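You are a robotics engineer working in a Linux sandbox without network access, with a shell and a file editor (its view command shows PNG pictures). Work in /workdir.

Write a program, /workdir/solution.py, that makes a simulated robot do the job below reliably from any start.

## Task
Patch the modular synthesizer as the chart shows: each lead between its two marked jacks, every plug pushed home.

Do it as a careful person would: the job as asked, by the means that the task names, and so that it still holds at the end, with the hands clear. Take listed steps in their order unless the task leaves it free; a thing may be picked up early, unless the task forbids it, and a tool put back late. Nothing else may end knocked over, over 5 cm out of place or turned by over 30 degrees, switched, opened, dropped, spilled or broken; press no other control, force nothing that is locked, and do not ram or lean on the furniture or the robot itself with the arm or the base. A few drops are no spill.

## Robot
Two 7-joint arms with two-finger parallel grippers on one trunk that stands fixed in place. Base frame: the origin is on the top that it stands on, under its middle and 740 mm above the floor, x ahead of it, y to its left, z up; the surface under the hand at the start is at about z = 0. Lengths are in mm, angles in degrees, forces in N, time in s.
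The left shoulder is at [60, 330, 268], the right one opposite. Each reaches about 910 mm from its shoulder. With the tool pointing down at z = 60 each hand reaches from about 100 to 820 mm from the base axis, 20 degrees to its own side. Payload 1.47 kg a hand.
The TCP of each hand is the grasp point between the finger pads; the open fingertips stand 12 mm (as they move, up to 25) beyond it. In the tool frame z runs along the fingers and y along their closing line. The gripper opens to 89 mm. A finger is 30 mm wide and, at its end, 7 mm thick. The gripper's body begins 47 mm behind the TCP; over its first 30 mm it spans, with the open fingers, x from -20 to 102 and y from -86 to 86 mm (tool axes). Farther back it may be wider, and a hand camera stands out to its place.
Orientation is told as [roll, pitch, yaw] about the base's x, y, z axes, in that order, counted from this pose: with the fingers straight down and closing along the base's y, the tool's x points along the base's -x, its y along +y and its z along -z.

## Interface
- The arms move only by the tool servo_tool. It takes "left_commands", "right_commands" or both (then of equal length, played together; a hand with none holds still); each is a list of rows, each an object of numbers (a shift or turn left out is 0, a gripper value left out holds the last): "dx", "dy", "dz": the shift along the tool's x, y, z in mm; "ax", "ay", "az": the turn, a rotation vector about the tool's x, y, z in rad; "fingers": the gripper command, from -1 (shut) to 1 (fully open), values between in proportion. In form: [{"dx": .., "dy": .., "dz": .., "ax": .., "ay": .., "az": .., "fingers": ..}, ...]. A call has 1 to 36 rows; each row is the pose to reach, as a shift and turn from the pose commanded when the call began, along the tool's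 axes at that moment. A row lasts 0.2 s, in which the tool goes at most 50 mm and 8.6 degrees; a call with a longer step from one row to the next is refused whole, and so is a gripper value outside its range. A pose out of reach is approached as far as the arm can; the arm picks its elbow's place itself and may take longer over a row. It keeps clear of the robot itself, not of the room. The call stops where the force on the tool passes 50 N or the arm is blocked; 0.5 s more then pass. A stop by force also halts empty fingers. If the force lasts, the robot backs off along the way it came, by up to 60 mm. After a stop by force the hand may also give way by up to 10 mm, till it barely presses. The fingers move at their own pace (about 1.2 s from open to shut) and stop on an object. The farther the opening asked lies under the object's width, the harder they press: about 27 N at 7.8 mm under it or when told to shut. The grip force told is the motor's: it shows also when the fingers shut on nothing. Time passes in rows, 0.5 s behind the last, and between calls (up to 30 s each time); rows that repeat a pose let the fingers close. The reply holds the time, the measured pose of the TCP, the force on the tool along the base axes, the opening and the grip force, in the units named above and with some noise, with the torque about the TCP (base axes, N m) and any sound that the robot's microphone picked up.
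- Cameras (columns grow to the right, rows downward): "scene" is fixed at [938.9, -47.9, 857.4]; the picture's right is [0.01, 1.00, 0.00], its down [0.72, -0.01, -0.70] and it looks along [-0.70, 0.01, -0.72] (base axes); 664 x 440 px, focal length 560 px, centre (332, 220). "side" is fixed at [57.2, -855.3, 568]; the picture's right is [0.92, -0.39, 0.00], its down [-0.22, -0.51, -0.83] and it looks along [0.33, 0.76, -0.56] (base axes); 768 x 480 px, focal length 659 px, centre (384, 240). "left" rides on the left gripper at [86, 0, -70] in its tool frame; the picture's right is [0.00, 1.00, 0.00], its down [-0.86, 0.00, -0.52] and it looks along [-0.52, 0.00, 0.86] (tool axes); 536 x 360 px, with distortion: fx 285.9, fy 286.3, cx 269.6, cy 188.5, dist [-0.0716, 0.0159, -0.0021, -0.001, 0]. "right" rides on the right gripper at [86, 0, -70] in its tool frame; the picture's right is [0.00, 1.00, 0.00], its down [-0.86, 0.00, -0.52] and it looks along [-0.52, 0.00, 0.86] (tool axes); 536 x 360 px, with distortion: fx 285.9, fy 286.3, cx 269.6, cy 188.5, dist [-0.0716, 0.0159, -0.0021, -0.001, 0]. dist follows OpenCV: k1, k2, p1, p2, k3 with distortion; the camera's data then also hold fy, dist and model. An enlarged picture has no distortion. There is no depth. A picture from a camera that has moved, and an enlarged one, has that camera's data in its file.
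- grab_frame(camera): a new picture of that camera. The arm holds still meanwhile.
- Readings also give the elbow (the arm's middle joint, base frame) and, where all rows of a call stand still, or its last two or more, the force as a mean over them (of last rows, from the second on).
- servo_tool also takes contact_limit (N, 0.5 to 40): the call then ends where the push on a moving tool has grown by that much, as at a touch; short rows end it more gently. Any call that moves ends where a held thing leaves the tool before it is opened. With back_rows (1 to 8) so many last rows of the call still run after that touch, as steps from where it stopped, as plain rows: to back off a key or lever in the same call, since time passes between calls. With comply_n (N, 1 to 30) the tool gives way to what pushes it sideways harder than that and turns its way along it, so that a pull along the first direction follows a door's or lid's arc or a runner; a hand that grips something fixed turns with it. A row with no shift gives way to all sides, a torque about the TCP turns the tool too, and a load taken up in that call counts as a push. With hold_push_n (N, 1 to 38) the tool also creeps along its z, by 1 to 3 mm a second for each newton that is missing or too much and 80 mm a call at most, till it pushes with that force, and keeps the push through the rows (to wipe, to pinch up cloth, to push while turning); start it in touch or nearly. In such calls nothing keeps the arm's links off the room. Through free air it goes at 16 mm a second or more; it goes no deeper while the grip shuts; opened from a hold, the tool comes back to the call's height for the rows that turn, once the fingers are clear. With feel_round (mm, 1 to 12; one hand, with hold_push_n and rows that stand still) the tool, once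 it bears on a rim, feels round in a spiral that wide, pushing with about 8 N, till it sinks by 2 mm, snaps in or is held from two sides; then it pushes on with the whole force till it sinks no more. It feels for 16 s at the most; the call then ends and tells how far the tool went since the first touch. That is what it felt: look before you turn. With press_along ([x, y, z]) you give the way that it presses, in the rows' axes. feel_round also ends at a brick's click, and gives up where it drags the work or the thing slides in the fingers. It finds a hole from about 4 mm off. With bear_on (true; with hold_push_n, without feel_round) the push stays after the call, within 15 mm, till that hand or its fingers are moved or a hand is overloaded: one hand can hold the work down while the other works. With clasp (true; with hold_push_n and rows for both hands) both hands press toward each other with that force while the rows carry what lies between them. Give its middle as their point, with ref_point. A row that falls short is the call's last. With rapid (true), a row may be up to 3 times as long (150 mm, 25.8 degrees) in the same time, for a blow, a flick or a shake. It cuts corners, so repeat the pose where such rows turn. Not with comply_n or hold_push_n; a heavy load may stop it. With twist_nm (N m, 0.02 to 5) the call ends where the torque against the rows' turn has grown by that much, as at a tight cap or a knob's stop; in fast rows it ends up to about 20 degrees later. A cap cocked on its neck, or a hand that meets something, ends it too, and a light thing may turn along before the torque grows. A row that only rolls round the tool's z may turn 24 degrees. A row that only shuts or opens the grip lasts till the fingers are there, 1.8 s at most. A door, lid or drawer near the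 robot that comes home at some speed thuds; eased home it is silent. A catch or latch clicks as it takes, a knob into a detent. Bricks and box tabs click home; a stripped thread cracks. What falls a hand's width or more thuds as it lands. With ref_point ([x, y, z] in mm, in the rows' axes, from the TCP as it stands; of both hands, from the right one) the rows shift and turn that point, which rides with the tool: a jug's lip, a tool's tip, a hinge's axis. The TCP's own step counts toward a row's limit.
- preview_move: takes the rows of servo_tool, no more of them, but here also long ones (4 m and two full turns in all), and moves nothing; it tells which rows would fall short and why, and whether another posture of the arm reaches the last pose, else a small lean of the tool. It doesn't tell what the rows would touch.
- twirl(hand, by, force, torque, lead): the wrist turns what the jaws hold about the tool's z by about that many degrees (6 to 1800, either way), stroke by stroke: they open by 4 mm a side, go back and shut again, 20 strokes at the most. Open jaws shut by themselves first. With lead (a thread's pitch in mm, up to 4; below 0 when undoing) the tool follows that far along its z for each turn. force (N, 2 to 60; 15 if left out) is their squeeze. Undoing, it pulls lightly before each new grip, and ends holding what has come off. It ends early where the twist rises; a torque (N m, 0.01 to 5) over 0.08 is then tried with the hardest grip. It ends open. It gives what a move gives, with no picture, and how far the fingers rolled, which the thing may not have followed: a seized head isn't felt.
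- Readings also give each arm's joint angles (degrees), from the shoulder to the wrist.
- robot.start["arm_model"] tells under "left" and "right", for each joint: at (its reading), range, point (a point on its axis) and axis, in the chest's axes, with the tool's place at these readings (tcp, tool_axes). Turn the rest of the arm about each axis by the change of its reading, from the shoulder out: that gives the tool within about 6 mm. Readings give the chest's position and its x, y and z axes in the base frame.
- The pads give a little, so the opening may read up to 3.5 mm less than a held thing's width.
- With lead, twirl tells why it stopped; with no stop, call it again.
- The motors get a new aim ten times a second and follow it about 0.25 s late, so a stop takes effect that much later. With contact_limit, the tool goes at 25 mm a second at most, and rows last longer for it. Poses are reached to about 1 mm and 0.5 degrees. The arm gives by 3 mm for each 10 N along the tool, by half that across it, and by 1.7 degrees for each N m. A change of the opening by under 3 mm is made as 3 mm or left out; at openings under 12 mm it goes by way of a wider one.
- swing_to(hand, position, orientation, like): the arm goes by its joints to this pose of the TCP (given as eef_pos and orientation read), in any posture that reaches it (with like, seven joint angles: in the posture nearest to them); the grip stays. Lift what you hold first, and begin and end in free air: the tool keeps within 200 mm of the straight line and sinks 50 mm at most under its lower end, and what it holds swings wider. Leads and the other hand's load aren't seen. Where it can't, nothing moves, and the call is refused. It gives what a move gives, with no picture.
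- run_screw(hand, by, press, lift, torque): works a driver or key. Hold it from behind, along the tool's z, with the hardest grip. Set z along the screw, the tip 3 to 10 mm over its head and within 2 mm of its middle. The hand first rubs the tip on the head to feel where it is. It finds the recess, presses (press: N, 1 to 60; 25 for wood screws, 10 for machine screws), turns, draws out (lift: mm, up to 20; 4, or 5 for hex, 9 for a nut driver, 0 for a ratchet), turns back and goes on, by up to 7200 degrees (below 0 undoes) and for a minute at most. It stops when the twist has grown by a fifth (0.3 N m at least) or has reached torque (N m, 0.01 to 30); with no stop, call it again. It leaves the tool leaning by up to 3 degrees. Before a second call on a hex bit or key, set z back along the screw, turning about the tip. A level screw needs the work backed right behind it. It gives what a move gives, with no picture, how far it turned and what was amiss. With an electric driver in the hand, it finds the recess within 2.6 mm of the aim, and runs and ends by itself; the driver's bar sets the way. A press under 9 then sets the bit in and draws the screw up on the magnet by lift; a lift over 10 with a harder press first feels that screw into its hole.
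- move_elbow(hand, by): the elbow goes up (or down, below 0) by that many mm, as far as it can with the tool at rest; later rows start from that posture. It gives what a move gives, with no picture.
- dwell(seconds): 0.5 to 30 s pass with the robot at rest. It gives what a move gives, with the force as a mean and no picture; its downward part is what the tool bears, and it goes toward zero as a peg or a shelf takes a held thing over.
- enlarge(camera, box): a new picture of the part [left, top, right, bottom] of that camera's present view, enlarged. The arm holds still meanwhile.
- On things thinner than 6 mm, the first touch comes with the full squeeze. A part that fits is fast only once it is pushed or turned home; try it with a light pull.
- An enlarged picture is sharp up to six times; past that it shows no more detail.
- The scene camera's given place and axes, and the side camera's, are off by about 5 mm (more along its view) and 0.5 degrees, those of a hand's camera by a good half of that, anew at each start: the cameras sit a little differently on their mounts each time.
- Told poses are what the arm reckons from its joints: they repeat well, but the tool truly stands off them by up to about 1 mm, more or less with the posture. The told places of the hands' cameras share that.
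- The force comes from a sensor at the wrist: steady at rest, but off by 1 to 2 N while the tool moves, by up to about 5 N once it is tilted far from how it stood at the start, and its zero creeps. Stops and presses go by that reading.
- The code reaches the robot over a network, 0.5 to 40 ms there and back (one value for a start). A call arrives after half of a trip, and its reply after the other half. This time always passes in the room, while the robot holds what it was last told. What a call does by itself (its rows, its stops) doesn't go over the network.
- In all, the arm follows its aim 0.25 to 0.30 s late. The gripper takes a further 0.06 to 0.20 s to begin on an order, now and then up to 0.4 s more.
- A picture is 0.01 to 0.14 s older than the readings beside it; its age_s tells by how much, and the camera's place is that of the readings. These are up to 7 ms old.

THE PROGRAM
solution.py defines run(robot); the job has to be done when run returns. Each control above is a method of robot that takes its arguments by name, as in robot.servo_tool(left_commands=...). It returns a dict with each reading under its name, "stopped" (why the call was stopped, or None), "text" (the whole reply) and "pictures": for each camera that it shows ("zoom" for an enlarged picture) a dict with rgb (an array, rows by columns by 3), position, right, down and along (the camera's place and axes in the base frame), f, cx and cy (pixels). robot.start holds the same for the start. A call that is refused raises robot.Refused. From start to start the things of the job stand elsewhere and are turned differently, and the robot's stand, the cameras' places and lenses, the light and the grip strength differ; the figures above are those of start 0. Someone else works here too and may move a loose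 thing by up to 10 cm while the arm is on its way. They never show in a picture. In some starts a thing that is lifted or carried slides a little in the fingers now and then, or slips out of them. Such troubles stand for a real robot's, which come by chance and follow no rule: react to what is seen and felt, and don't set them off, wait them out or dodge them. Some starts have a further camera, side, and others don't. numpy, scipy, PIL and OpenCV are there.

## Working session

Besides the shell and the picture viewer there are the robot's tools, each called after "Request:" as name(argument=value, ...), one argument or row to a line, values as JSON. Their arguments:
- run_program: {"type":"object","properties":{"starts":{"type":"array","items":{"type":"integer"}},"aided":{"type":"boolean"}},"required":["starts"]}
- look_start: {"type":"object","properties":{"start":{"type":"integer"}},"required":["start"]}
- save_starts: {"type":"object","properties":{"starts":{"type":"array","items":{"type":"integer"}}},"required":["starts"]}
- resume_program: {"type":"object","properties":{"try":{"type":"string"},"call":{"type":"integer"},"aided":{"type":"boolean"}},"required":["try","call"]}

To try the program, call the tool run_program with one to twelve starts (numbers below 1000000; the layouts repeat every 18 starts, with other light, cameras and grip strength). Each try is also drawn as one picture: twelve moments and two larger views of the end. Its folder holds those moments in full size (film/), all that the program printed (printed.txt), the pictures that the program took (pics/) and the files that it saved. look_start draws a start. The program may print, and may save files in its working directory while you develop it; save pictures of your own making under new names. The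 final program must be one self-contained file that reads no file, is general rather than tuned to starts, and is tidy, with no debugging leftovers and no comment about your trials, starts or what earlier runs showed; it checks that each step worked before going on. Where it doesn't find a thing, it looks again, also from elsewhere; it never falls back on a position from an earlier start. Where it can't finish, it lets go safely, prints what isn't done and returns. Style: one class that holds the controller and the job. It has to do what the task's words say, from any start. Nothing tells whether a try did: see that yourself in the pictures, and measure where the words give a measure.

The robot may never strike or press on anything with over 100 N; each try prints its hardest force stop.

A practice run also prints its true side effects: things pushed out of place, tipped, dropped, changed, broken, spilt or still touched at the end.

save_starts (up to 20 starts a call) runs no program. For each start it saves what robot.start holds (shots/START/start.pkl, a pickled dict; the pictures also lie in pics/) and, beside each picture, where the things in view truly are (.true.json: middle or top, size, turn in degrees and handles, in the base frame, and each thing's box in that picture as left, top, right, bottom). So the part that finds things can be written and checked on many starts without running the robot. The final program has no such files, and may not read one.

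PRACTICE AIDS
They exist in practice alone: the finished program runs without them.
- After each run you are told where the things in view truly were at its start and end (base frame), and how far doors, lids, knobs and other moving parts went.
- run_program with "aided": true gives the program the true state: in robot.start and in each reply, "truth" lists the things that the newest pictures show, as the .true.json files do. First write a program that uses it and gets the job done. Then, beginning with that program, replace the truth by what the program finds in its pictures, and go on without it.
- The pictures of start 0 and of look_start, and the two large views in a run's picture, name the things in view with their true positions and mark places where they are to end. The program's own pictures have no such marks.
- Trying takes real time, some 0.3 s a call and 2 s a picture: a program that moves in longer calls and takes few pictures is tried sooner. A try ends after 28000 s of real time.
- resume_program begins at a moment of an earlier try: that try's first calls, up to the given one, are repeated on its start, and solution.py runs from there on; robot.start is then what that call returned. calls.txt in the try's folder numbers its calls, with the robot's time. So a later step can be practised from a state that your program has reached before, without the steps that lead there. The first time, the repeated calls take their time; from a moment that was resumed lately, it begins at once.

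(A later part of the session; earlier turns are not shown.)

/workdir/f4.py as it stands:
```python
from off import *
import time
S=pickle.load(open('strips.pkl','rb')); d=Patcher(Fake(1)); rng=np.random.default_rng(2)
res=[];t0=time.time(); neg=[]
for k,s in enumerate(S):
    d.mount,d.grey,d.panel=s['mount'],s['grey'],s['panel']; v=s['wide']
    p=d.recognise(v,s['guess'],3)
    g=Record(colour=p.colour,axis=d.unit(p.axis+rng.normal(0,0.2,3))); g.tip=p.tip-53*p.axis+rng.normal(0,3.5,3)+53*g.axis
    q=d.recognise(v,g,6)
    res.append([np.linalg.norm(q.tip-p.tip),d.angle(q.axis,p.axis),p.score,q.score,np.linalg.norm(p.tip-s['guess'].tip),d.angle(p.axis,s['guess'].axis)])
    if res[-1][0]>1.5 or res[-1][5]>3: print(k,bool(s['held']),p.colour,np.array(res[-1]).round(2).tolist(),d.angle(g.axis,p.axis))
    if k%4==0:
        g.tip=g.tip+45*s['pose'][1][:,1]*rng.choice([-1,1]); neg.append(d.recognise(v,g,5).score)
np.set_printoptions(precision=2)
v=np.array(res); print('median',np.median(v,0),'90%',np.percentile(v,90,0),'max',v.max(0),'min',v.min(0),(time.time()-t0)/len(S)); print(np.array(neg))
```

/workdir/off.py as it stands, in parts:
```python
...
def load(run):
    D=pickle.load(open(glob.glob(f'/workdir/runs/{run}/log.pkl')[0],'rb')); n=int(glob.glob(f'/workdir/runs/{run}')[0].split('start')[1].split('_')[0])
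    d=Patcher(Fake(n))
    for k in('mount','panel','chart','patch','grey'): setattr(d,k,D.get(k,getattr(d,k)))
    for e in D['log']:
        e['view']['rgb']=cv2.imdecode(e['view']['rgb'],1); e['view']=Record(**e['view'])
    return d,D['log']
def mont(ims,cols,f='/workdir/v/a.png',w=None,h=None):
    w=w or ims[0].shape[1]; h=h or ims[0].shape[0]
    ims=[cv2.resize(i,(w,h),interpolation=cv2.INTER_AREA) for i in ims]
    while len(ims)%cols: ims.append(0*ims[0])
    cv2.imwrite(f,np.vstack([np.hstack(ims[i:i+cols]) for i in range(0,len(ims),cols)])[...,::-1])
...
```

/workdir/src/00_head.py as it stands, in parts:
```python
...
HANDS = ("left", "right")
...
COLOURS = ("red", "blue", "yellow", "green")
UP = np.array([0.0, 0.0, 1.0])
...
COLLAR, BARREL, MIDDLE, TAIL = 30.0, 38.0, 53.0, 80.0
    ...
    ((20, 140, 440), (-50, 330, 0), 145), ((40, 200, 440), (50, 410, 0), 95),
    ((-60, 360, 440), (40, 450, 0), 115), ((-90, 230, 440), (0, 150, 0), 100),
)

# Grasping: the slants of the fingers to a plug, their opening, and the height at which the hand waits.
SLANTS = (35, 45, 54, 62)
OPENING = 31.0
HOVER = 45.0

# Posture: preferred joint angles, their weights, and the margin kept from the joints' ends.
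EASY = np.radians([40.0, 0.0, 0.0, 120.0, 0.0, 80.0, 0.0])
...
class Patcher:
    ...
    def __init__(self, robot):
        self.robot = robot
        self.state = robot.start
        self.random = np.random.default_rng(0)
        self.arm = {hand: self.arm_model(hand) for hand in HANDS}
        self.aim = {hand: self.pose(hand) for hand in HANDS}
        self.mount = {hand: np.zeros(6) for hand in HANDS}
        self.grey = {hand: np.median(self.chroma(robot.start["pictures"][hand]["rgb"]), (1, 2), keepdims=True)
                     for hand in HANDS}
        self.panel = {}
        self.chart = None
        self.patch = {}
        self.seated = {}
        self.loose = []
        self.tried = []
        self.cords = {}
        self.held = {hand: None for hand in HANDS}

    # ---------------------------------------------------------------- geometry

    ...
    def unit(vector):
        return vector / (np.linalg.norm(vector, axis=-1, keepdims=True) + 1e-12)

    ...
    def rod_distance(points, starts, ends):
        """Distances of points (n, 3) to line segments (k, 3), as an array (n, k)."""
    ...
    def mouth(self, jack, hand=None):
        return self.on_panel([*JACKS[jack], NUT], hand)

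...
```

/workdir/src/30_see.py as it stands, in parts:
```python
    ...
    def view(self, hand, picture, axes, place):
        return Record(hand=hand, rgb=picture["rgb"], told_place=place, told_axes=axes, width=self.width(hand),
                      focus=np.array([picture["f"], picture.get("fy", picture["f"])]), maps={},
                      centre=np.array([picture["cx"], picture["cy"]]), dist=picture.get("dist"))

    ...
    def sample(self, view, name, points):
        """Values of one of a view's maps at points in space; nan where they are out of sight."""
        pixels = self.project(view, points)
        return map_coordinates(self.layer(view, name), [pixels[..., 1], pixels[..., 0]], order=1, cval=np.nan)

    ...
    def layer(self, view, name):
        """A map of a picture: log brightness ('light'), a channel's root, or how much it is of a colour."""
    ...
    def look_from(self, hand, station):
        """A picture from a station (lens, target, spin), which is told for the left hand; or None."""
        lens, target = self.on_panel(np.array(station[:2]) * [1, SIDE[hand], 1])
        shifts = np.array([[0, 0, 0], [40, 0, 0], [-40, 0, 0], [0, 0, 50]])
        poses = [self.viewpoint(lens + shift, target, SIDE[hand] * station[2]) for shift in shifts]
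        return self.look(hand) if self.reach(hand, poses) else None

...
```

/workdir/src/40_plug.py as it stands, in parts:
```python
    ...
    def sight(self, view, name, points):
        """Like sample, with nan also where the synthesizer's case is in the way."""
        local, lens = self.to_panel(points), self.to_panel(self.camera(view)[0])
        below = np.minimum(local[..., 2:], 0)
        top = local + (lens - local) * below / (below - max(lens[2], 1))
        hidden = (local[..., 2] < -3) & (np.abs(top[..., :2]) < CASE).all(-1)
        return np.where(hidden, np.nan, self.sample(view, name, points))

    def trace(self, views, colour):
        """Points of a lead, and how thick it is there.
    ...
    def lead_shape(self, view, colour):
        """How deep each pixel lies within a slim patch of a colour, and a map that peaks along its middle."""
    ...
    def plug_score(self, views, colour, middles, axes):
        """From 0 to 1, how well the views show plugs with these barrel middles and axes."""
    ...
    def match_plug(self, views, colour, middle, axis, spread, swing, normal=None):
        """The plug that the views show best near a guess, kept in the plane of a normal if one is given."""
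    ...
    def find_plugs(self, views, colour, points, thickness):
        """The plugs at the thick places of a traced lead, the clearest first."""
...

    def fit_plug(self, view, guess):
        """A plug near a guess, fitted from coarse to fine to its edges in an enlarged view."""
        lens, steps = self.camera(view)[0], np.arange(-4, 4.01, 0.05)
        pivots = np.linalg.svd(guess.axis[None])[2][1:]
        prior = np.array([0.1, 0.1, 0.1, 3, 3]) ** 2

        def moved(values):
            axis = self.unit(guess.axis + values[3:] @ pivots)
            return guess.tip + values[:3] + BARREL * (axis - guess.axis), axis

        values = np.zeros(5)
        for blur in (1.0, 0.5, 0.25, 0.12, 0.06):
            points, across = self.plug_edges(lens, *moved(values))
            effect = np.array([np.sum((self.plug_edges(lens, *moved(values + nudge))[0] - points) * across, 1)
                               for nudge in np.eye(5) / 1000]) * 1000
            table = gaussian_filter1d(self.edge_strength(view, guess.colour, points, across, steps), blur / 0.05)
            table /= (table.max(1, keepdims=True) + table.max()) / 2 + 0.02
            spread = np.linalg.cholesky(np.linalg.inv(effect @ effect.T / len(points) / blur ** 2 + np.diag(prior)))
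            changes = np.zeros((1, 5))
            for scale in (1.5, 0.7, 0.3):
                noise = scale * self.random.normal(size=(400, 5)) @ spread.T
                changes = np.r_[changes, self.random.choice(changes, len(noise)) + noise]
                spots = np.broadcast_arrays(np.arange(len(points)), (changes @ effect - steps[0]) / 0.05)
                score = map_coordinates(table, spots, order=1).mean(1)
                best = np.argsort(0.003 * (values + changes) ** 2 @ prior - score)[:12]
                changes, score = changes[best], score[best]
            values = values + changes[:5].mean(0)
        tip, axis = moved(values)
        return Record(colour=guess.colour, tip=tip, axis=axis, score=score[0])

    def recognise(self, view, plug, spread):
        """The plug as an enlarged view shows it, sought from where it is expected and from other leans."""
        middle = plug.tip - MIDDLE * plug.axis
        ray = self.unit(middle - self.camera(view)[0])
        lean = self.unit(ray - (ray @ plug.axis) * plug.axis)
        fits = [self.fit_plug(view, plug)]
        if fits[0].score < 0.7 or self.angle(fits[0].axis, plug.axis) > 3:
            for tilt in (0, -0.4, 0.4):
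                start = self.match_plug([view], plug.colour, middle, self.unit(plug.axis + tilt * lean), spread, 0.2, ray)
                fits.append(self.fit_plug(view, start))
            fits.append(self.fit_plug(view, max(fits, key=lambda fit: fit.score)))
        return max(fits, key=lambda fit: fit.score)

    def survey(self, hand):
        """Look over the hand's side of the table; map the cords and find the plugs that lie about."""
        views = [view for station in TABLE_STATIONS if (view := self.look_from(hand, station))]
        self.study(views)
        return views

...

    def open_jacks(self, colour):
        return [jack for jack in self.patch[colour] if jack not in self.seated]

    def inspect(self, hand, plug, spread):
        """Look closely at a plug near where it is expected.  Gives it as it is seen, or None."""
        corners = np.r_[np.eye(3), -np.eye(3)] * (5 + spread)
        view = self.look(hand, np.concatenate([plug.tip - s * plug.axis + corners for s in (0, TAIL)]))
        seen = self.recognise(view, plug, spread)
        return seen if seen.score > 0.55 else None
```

View /workdir/v/a.png

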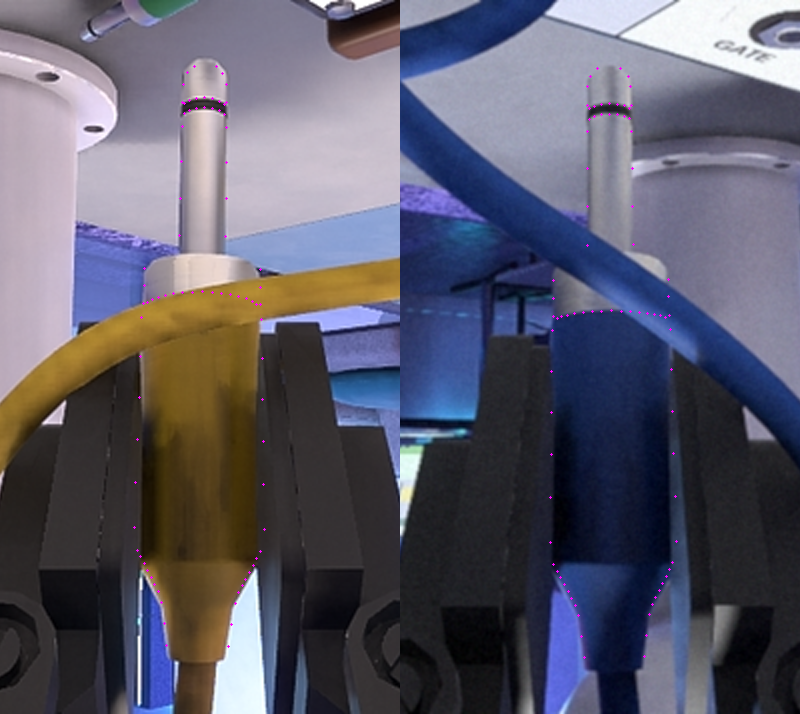

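```bash
cd /workdir && python3 - <<'EOF'
s=open('src/00_head.py').read()
a=s.index("# Grasping:"); b=s.index("# Posture:")
s=s[:a]+'''# The slants of the fingers to a plug with which it can be put into a jack, and those with which it can
# only be laid elsewhere; below 0 the camera is on the cord's side.  Their opening; where the hand waits.
SLANTS = (36, 45, 54, 62)
STEEP_SLANTS = (75, 90, 110, -65, -90, -110)
OPENING = 26.0
HOVER = 45.0

'''+s[b:]
s=s.replace('''((-60, 360, 440), (40, 450, 0), 115), ((-90, 230, 440), (0, 150, 0), 100),
)''','''((-60, 360, 440), (40, 450, 0), 115), ((-90, 230, 440), (0, 150, 0), 100),
)
OTHER_STATIONS = (
    ((-120, 0, 400), (-180, 0, 0), 70), ((0, -40, 480), (-140, 60, 0), 150),
    ((90, 100, 480), (110, 100, 0), 90), ((120, 330, 460), (120, 330, 0), 130),
    ((0, 470, 460), (-60, 520, 0), 150), ((-110, 150, 480), (-150, 230, 0), 120),
)''')
s=s.replace("        self.held = {hand: None for hand in HANDS}\n","        self.held = {hand: None for hand in HANDS}\n        self.snapped = False\n")
open('src/00_head.py','w').write(s)

s=open('src/40_plug.py').read()
s=s.replace('''    def fit_plug(self, view, guess):
        """A plug near a guess, fitted from coarse to fine to its edges in an enlarged view."""''','''    def fit_plug(self, view, guess, trust=1.0):
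        """A plug fitted from coarse to fine to its edges in an enlarged view; trust keeps it near the guess."""''')
s=s.replace("prior = np.array([0.1, 0.1, 0.1, 3, 3]) ** 2","prior = (trust * np.array([0.1, 0.1, 0.1, 3, 3])) ** 2")
a=s.index("        fits = [self.fit_plug(view, plug)]"); b=s.index("    def survey(")
s=s[:a]+'''        steady = self.fit_plug(view, plug, 12)
        if steady.score > 0.78:
            return steady
        starts = [self.match_plug([view], plug.colour, middle, self.unit(plug.axis + tilt * lean), spread, 0.2, ray)
                  for tilt in (0, -0.4, 0.4)]
        free = self.fit_plug(view, max((self.fit_plug(view, start) for start in [plug, *starts]),
                                       key=lambda fit: fit.score))
        return free if free.score > steady.score + (0.08 if free.score < 0.75 else 0.02) else steady

'''+s[b:]
a=s.index("    def survey("); b=s.index("    def open_jacks(")
s=s[:a]+'''    def survey(self, hand, stations):
        """Look over the hand's side of the table from some stations."""
        views = [view for station in stations if (view := self.look_from(hand, station))]
        if len(views) >= 3:
            self.study(views)
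        return len(views) >= 3

    def study(self, views):
        """Check the seated plugs, map the cords, find the plugs that lie about and which leads lie on which."""
        self.seated = {jack: colour for jack, colour in self.seated.items() if self.rise(views, jack, colour) < 6}
        self.loose = []
        for colour in COLOURS:
            points, thickness = self.trace(views, colour)
            self.cords[colour] = points[np.unique(points // 3, axis=0, return_index=True)[1]]
            stubs = np.reshape([self.mouth(jack) for jack in self.seated], (-1, 3))
            free = self.rod_distance(points, stubs, stubs + 70 * UP).min(1, initial=99) > 16
            if self.open_jacks(colour):
                plugs = self.find_plugs(views, colour, points[free], thickness[free])
                self.loose += plugs[:len(self.open_jacks(colour))]
        self.cover = sum(self.crossings(view) for view in views)

    def rise(self, views, jack, colour):
        """How far a jack's plug stands above home; infinite if it is gone, and 0 if the jack is out of sight."""
        rises = np.arange(-4.0, 30)
        middles = self.mouth(jack, views[0].hand) + (MIDDLE - COLLAR + rises[:, None]) * UP
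        if sum(np.isfinite(self.sample(view, colour, middles)).all() for view in views) < 3:
            return 0.0
        score = self.plug_score(views, colour, middles, np.tile(-UP, (len(rises), 1)))
        return rises[np.argmax(score - 0.002 * np.abs(rises))] if score.max() > 0.25 else np.inf

    def crossings(self, view):
        """For each pair of colours, how many pixels of the second lie in gaps of the first."""
        masks = [(self.lead_shape(view, colour)[0] > 0).astype(np.uint8) for colour in COLOURS]
        disc = cv2.getStructuringElement(cv2.MORPH_ELLIPSE, (17, 17))
        gaps = [cv2.morphologyEx(mask, cv2.MORPH_CLOSE, disc) > mask for mask in masks]
        return np.array([[np.sum(gap & (mask > 0)) for mask in masks] for gap in gaps])

'''+s[b:]
s=s.replace("return seen if seen.score > 0.55 else None","return seen if seen.score > 0.58 else None")
open('src/40_plug.py','w').write(s)
EOF
python3 f4.py | tail -2; cat > a8.py <<'EOF'
from off import *
def surveys(L):
    i=0
    while i<len(L):
        if L[i]['tag']=='survey':
            j=i
            while j<len(L) and j<i+6 and L[j]['tag']=='survey' and L[j]['view'].hand==L[i]['view'].hand: j+=1
            yield i,L[i:j]; i=j
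        else: i+=1
if __name__=='__main__':
  for run in sys.argv[1:]:
    d,L=load(run)
    for i,E in surveys(L):
        V=[e['view'] for e in E]; out=[]
        for jack,c in E[0]['seated'].items():
            T=[t for e in E for t in e['truth'] if t['name']==c+' patch plug' and np.linalg.norm(t['centre'][:2]-d.mouth(jack)[:2])<8]
            rises=np.arange(-4.,30); m=d.mouth(jack,V[0].hand)+(23+rises[:,None])*UP
            sc=d.plug_score(V,c,m,np.tile(-UP,(len(rises),1)))
            out.append('%s %.0f/%s(%.2f)'%(c[0],d.rise(V,jack,c),T[0]['centre'][2]-60 if T else None,sc.max()))
        if out: print(run,i,V[0].hand[0],*out)
EOF
python3 a8.py 008_start0 008_start8 008_start43 010_start1 010_start3 010_start11; ls runs | head -40
```

```text
median [0.22 0.45 0.81 0.81 2.22 0.81] 90% [1.5  1.67 0.84 0.85 5.12 7.54] max [ 8.11 16.7   0.89  0.89  5.57 12.85] min [0.01 0.01 0.63 0.61 0.69 0.04] 0.5391486008961995
[0.28 0.11 0.32 0.32 0.31 0.42 0.17 0.31 0.5  0.41 0.4  0.37 0.5  0.52 0.33 0.55 0.3  0.47 0.23]
008_start0 26 l b 29/13.0(0.52)
008_start0 40 l b 29/13.0(0.51) b 18/0.0(0.51)
008_start0 53 l b 29/13.0(0.53) b 6/0.0(0.56)
008_start0 66 l b 29/13.0(0.36) b 9/0.0(0.54)
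008_start0 81 l b 29/13.0(0.48) b 5/0.0(0.53) r 5/0.0(0.44)
008_start0 87 r b 0/13.0(0.71) b 5/0.0(0.52) r 3/0.0(0.70)
008_start0 106 r b 0/13.0(0.69) b 4/0.0(0.52) r 3/0.0(0.67) g 1/0.0(0.55)
008_start0 118 r b 0/13.0(0.71) b 4/0.0(0.55) r 3/0.0(0.70) g 4/0.0(0.56)
008_start0 132 r b 0/13.0(0.68) b 3/0.0(0.52) r 2/0.0(0.71) g 1/0.0(0.56) y 1/0.0(0.62)
008_start8 34 l b 24/11.0(0.49)
008_start8 47 l b 29/11.0(0.43)
008_start8 61 l b 29/11.0(0.43) r 10/1.0(0.60)
008_start8 67 r b 0/11.0(0.72) r 4/1.0(0.73)
008_start8 83 r b 0/11.0(0.74) r 4/1.0(0.72) g 0/0.0(0.67)
008_start8 99 r b 0/11.0(0.73) r 3/1.0(0.72) g 0/0.0(0.65) g 6/0.0(0.62)
008_start8 116 r b 0/11.0(0.73) r 4/1.0(0.72) g 0/0.0(0.63) g 8/0.0(0.61) y 5/1.0(0.61)
008_start8 129 r b 0/11.0(0.75) r 4/1.0(0.71) g 0/0.0(0.67) g 8/0.0(0.45) y 0/1.0(0.59) y 6/2.0(0.60)
008_start43 29 l b 11/0.0(0.53)
008_start43 43 l b 21/0.0(0.54)
008_start43 58 l b 20/0.0(0.55) b 1/0.0(0.43)
008_start43 77 l b 20/0.0(0.53) b 5/0.0(0.49)
008_start43 90 l b 18/0.0(0.40) b 9/0.0(0.55) r 18/0.0(0.55)
008_start43 96 r b 0/0.0(0.62) b 4/0.0(0.63) r 3/0.0(0.79)
008_start43 107 r b 0/0.0(0.61) b 4/0.0(0.62) r 3/0.0(0.79)
008_start43 122 r b 0/0.0(0.64) b 4/0.0(0.61) r 3/0.0(0.76) g 1/2.0(0.58)
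010_start1 42 l b 20/0.0(0.59)
010_start1 71 r b 0/0.0(0.85) b 1/0.0(0.53)
010_start1 100 r b 0/0.0(0.85) b 1/0.0(0.53) g 1/0.0(0.53)
010_start3 42 l b 21/0.0(0.51)
010_start3 105 r b 0/0.0(0.68)
010_start3 129 r b 0/0.0(0.70) g 2/0.0(0.59)
010_start11 37 l b 10/0.0(0.50)
010_start11 66 r b 0/0.0(0.64) b 5/0.0(0.55)
010_start11 105 r b 0/0.0(0.65) b 5/0.0(0.57) g 7/0.0(0.62)
002_start0
003_start0
004_start0
005_start0
006_start0
006_start10
006_start3
007_start13
007_start2
007_start23
007_start28
007_start32
007_start43
007_start48
007_start8
008_start0
008_start43
008_start8
009_start8
010_start1
010_start11
010_start3
010_start8
```

```bash
cd /workdir && cat > a9.py <<'EOF'
from a8 import *
for run in sys.argv[1:]:
    d,L=load(run); seen=set()
    for i,E in surveys(L):
        V=[e['view'] for e in E]; h=V[0].hand
        if h in seen: continue
        seen.add(h)
        M=sum(d.crossings(v) for v in V); a,b=(0,1) if h=='left' else (2,3)
        z={t['name'].split()[0]:(t['centre'][2],t['top_z']) for e in E for t in e['truth'] if 'patch lead' in t['name']}
        print(run,h,COLOURS[a],'under',M[a,b],'|',COLOURS[b],'under',M[b,a],z.get(COLOURS[a]),z.get(COLOURS[b]))
EOF
python3 a9.py 007_start13 007_start2 007_start23 007_start28 007_start32 007_start43 007_start48 008_start0 008_start8 010_start1 010_start3 010_start11
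```

```text
007_start13 left red under 0 | blue under 0 (5.0, 10.0) (5.0, 9.0)
007_start13 right yellow under 0 | green under 0 (4.0, 8.0) (4.0, 8.0)
007_start2 left red under 0 | blue under 0 (4.0, 8.0) (4.0, 8.0)
007_start2 right yellow under 0 | green under 0 (4.0, 8.0) (4.0, 8.0)
007_start23 left red under 0 | blue under 0 (4.0, 8.0) (4.0, 8.0)
007_start23 right yellow under 63 | green under 29 (4.0, 8.0) (11.0, 18.0)
007_start28 left red under 0 | blue under 0 (4.0, 8.0) (4.0, 8.0)
007_start28 right yellow under 0 | green under 107 (6.0, 9.0) (5.0, 10.0)
007_start32 left red under 0 | blue under 0 (4.0, 8.0) (4.0, 8.0)
007_start32 right yellow under 0 | green under 0 (4.0, 8.0) (4.0, 8.0)
007_start43 left red under 0 | blue under 0 (4.0, 8.0) (4.0, 8.0)
007_start43 right yellow under 5 | green under 65 (7.0, 13.0) (4.0, 8.0)
007_start48 left red under 5 | blue under 0 (4.0, 8.0) (5.0, 9.0)
007_start48 right yellow under 0 | green under 0 (4.0, 8.0) (4.0, 8.0)
008_start0 left red under 0 | blue under 0 (4.0, 8.0) (4.0, 8.0)
008_start0 right yellow under 0 | green under 0 (4.0, 8.0) (4.0, 8.0)
008_start8 left red under 0 | blue under 0 (4.0, 8.0) (4.0, 8.0)
008_start8 right yellow under 17 | green under 53 (4.0, 8.0) (4.0, 8.0)
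010_start1 left red under 0 | blue under 0 (4.0, 8.0) (4.0, 8.0)
010_start1 right yellow under 0 | green under 0 (4.0, 8.0) (4.0, 8.0)
010_start3 left red under 0 | blue under 0 (4.0, 8.0) (10.0, 20.0)
010_start3 right yellow under 0 | green under 0 (4.0, 8.0) (4.0, 8.0)
010_start11 left red under 0 | blue under 0 (28.0, 71.0) (4.0, 8.0)
010_start11 right yellow under 0 | green under 0 (4.0, 8.0) (4.0, 8.0)
```

```bash
cd /workdir && cat > a10.py <<'EOF'
from a8 import *
ims=[]
for run,h in (('007_start13','left'),('008_start8','right'),('010_start3','left'),('007_start48','left')):
    d,L=load(run)
    i,E=next((i,E) for i,E in surveys(L) if E[0]['view'].hand==h)
    ims.append(E[2]['view'].rgb)
mont(ims,2)
EOF
python3 a10.py
```

```text
(no output)
```

View /workdir/v/a.png

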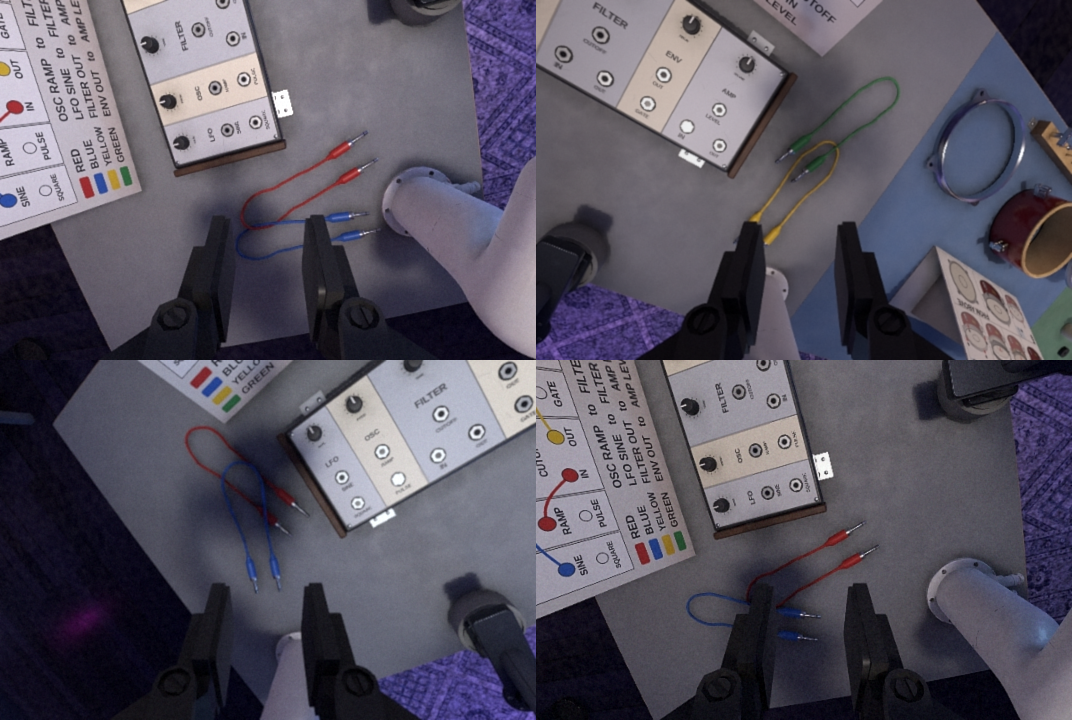

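```bash
cd /workdir && cat > a9.py <<'EOF'
from a8 import *
def cr(d,view):
    disc = cv2.getStructuringElement(cv2.MORPH_ELLIPSE, (21, 21))
    masks=[(d.lead_shape(view, c)[0] > 0).astype(np.uint8) for c in COLOURS]
    whole=np.array([cv2.morphologyEx(cv2.dilate(m,np.ones((3,3))),cv2.MORPH_CLOSE,disc).ravel() for m in masks],float)
    t=np.array([np.nan_to_num(d.layer(view,c)).ravel()/(np.nanmedian(d.layer(view,c)[m>0]) if m.any() else 1) for c,m in zip(COLOURS,masks)])
    return whole@(whole*np.minimum(t,1)).T
for run in sys.argv[1:]:
    d,L=load(run); seen=set()
    for i,E in surveys(L):
        V=[e['view'] for e in E]; h=V[0].hand
        if h in seen: continue
        seen.add(h)
        M=sum(cr(d,v) for v in V); a,b=(0,1) if h=='left' else (2,3)
        z={t['name'].split()[0]:(t['centre'][2],t['top_z']) for e in E for t in e['truth'] if 'patch lead' in t['name']}
        A,B=(d.trace(V,COLOURS[k])[0] for k in (a,b))
        near=np.linalg.norm(A[:,None,:2]-B[:,:2],axis=2)
        if near.min()<8:
            n=near<14
            print(run,h,COLOURS[a],'under %.0f'%M[a,b],'|',COLOURS[b],'under %.0f'%M[b,a],z.get(COLOURS[a]),z.get(COLOURS[b]),'min %.1f mean z %.1f %.1f'%(near.min(),A[n.any(1),2].clip(0,25).mean(),B[n.any(0),2].clip(0,25).mean()))
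EOF
python3 a9.py 007_start13 007_start2 007_start23 007_start28 007_start32 007_start43 007_start48 008_start0 008_start8 010_start8 010_start1 010_start3 010_start11
```

```text
007_start13 left red under 0 | blue under 0 (5.0, 10.0) (5.0, 9.0) min 5.5 mean z 7.3 7.7
007_start2 right yellow under 61 | green under 72 (4.0, 8.0) (4.0, 8.0) min 5.1 mean z 10.4 7.6
007_start23 right yellow under 178 | green under 184 (4.0, 8.0) (11.0, 18.0) min 3.5 mean z 6.6 8.3
007_start28 right yellow under 61 | green under 372 (6.0, 9.0) (5.0, 10.0) min 3.1 mean z 6.6 3.4
007_start32 left red under 1 | blue under 127 (4.0, 8.0) (4.0, 8.0) min 7.1 mean z 3.7 5.7
007_start43 right yellow under 208 | green under 367 (7.0, 13.0) (4.0, 8.0) min 2.8 mean z 7.8 6.1
007_start48 left red under 58 | blue under 18 (4.0, 8.0) (5.0, 9.0) min 3.9 mean z 3.3 5.8
008_start8 right yellow under 79 | green under 372 (4.0, 8.0) (4.0, 8.0) min 0.0 mean z 4.9 6.2
010_start8 right yellow under 90 | green under 363 (4.0, 8.0) (4.0, 8.0) min 5.1 mean z 4.9 6.4
010_start3 left red under 153 | blue under 3 (4.0, 8.0) (10.0, 20.0) min 1.6 mean z 6.8 9.6
```

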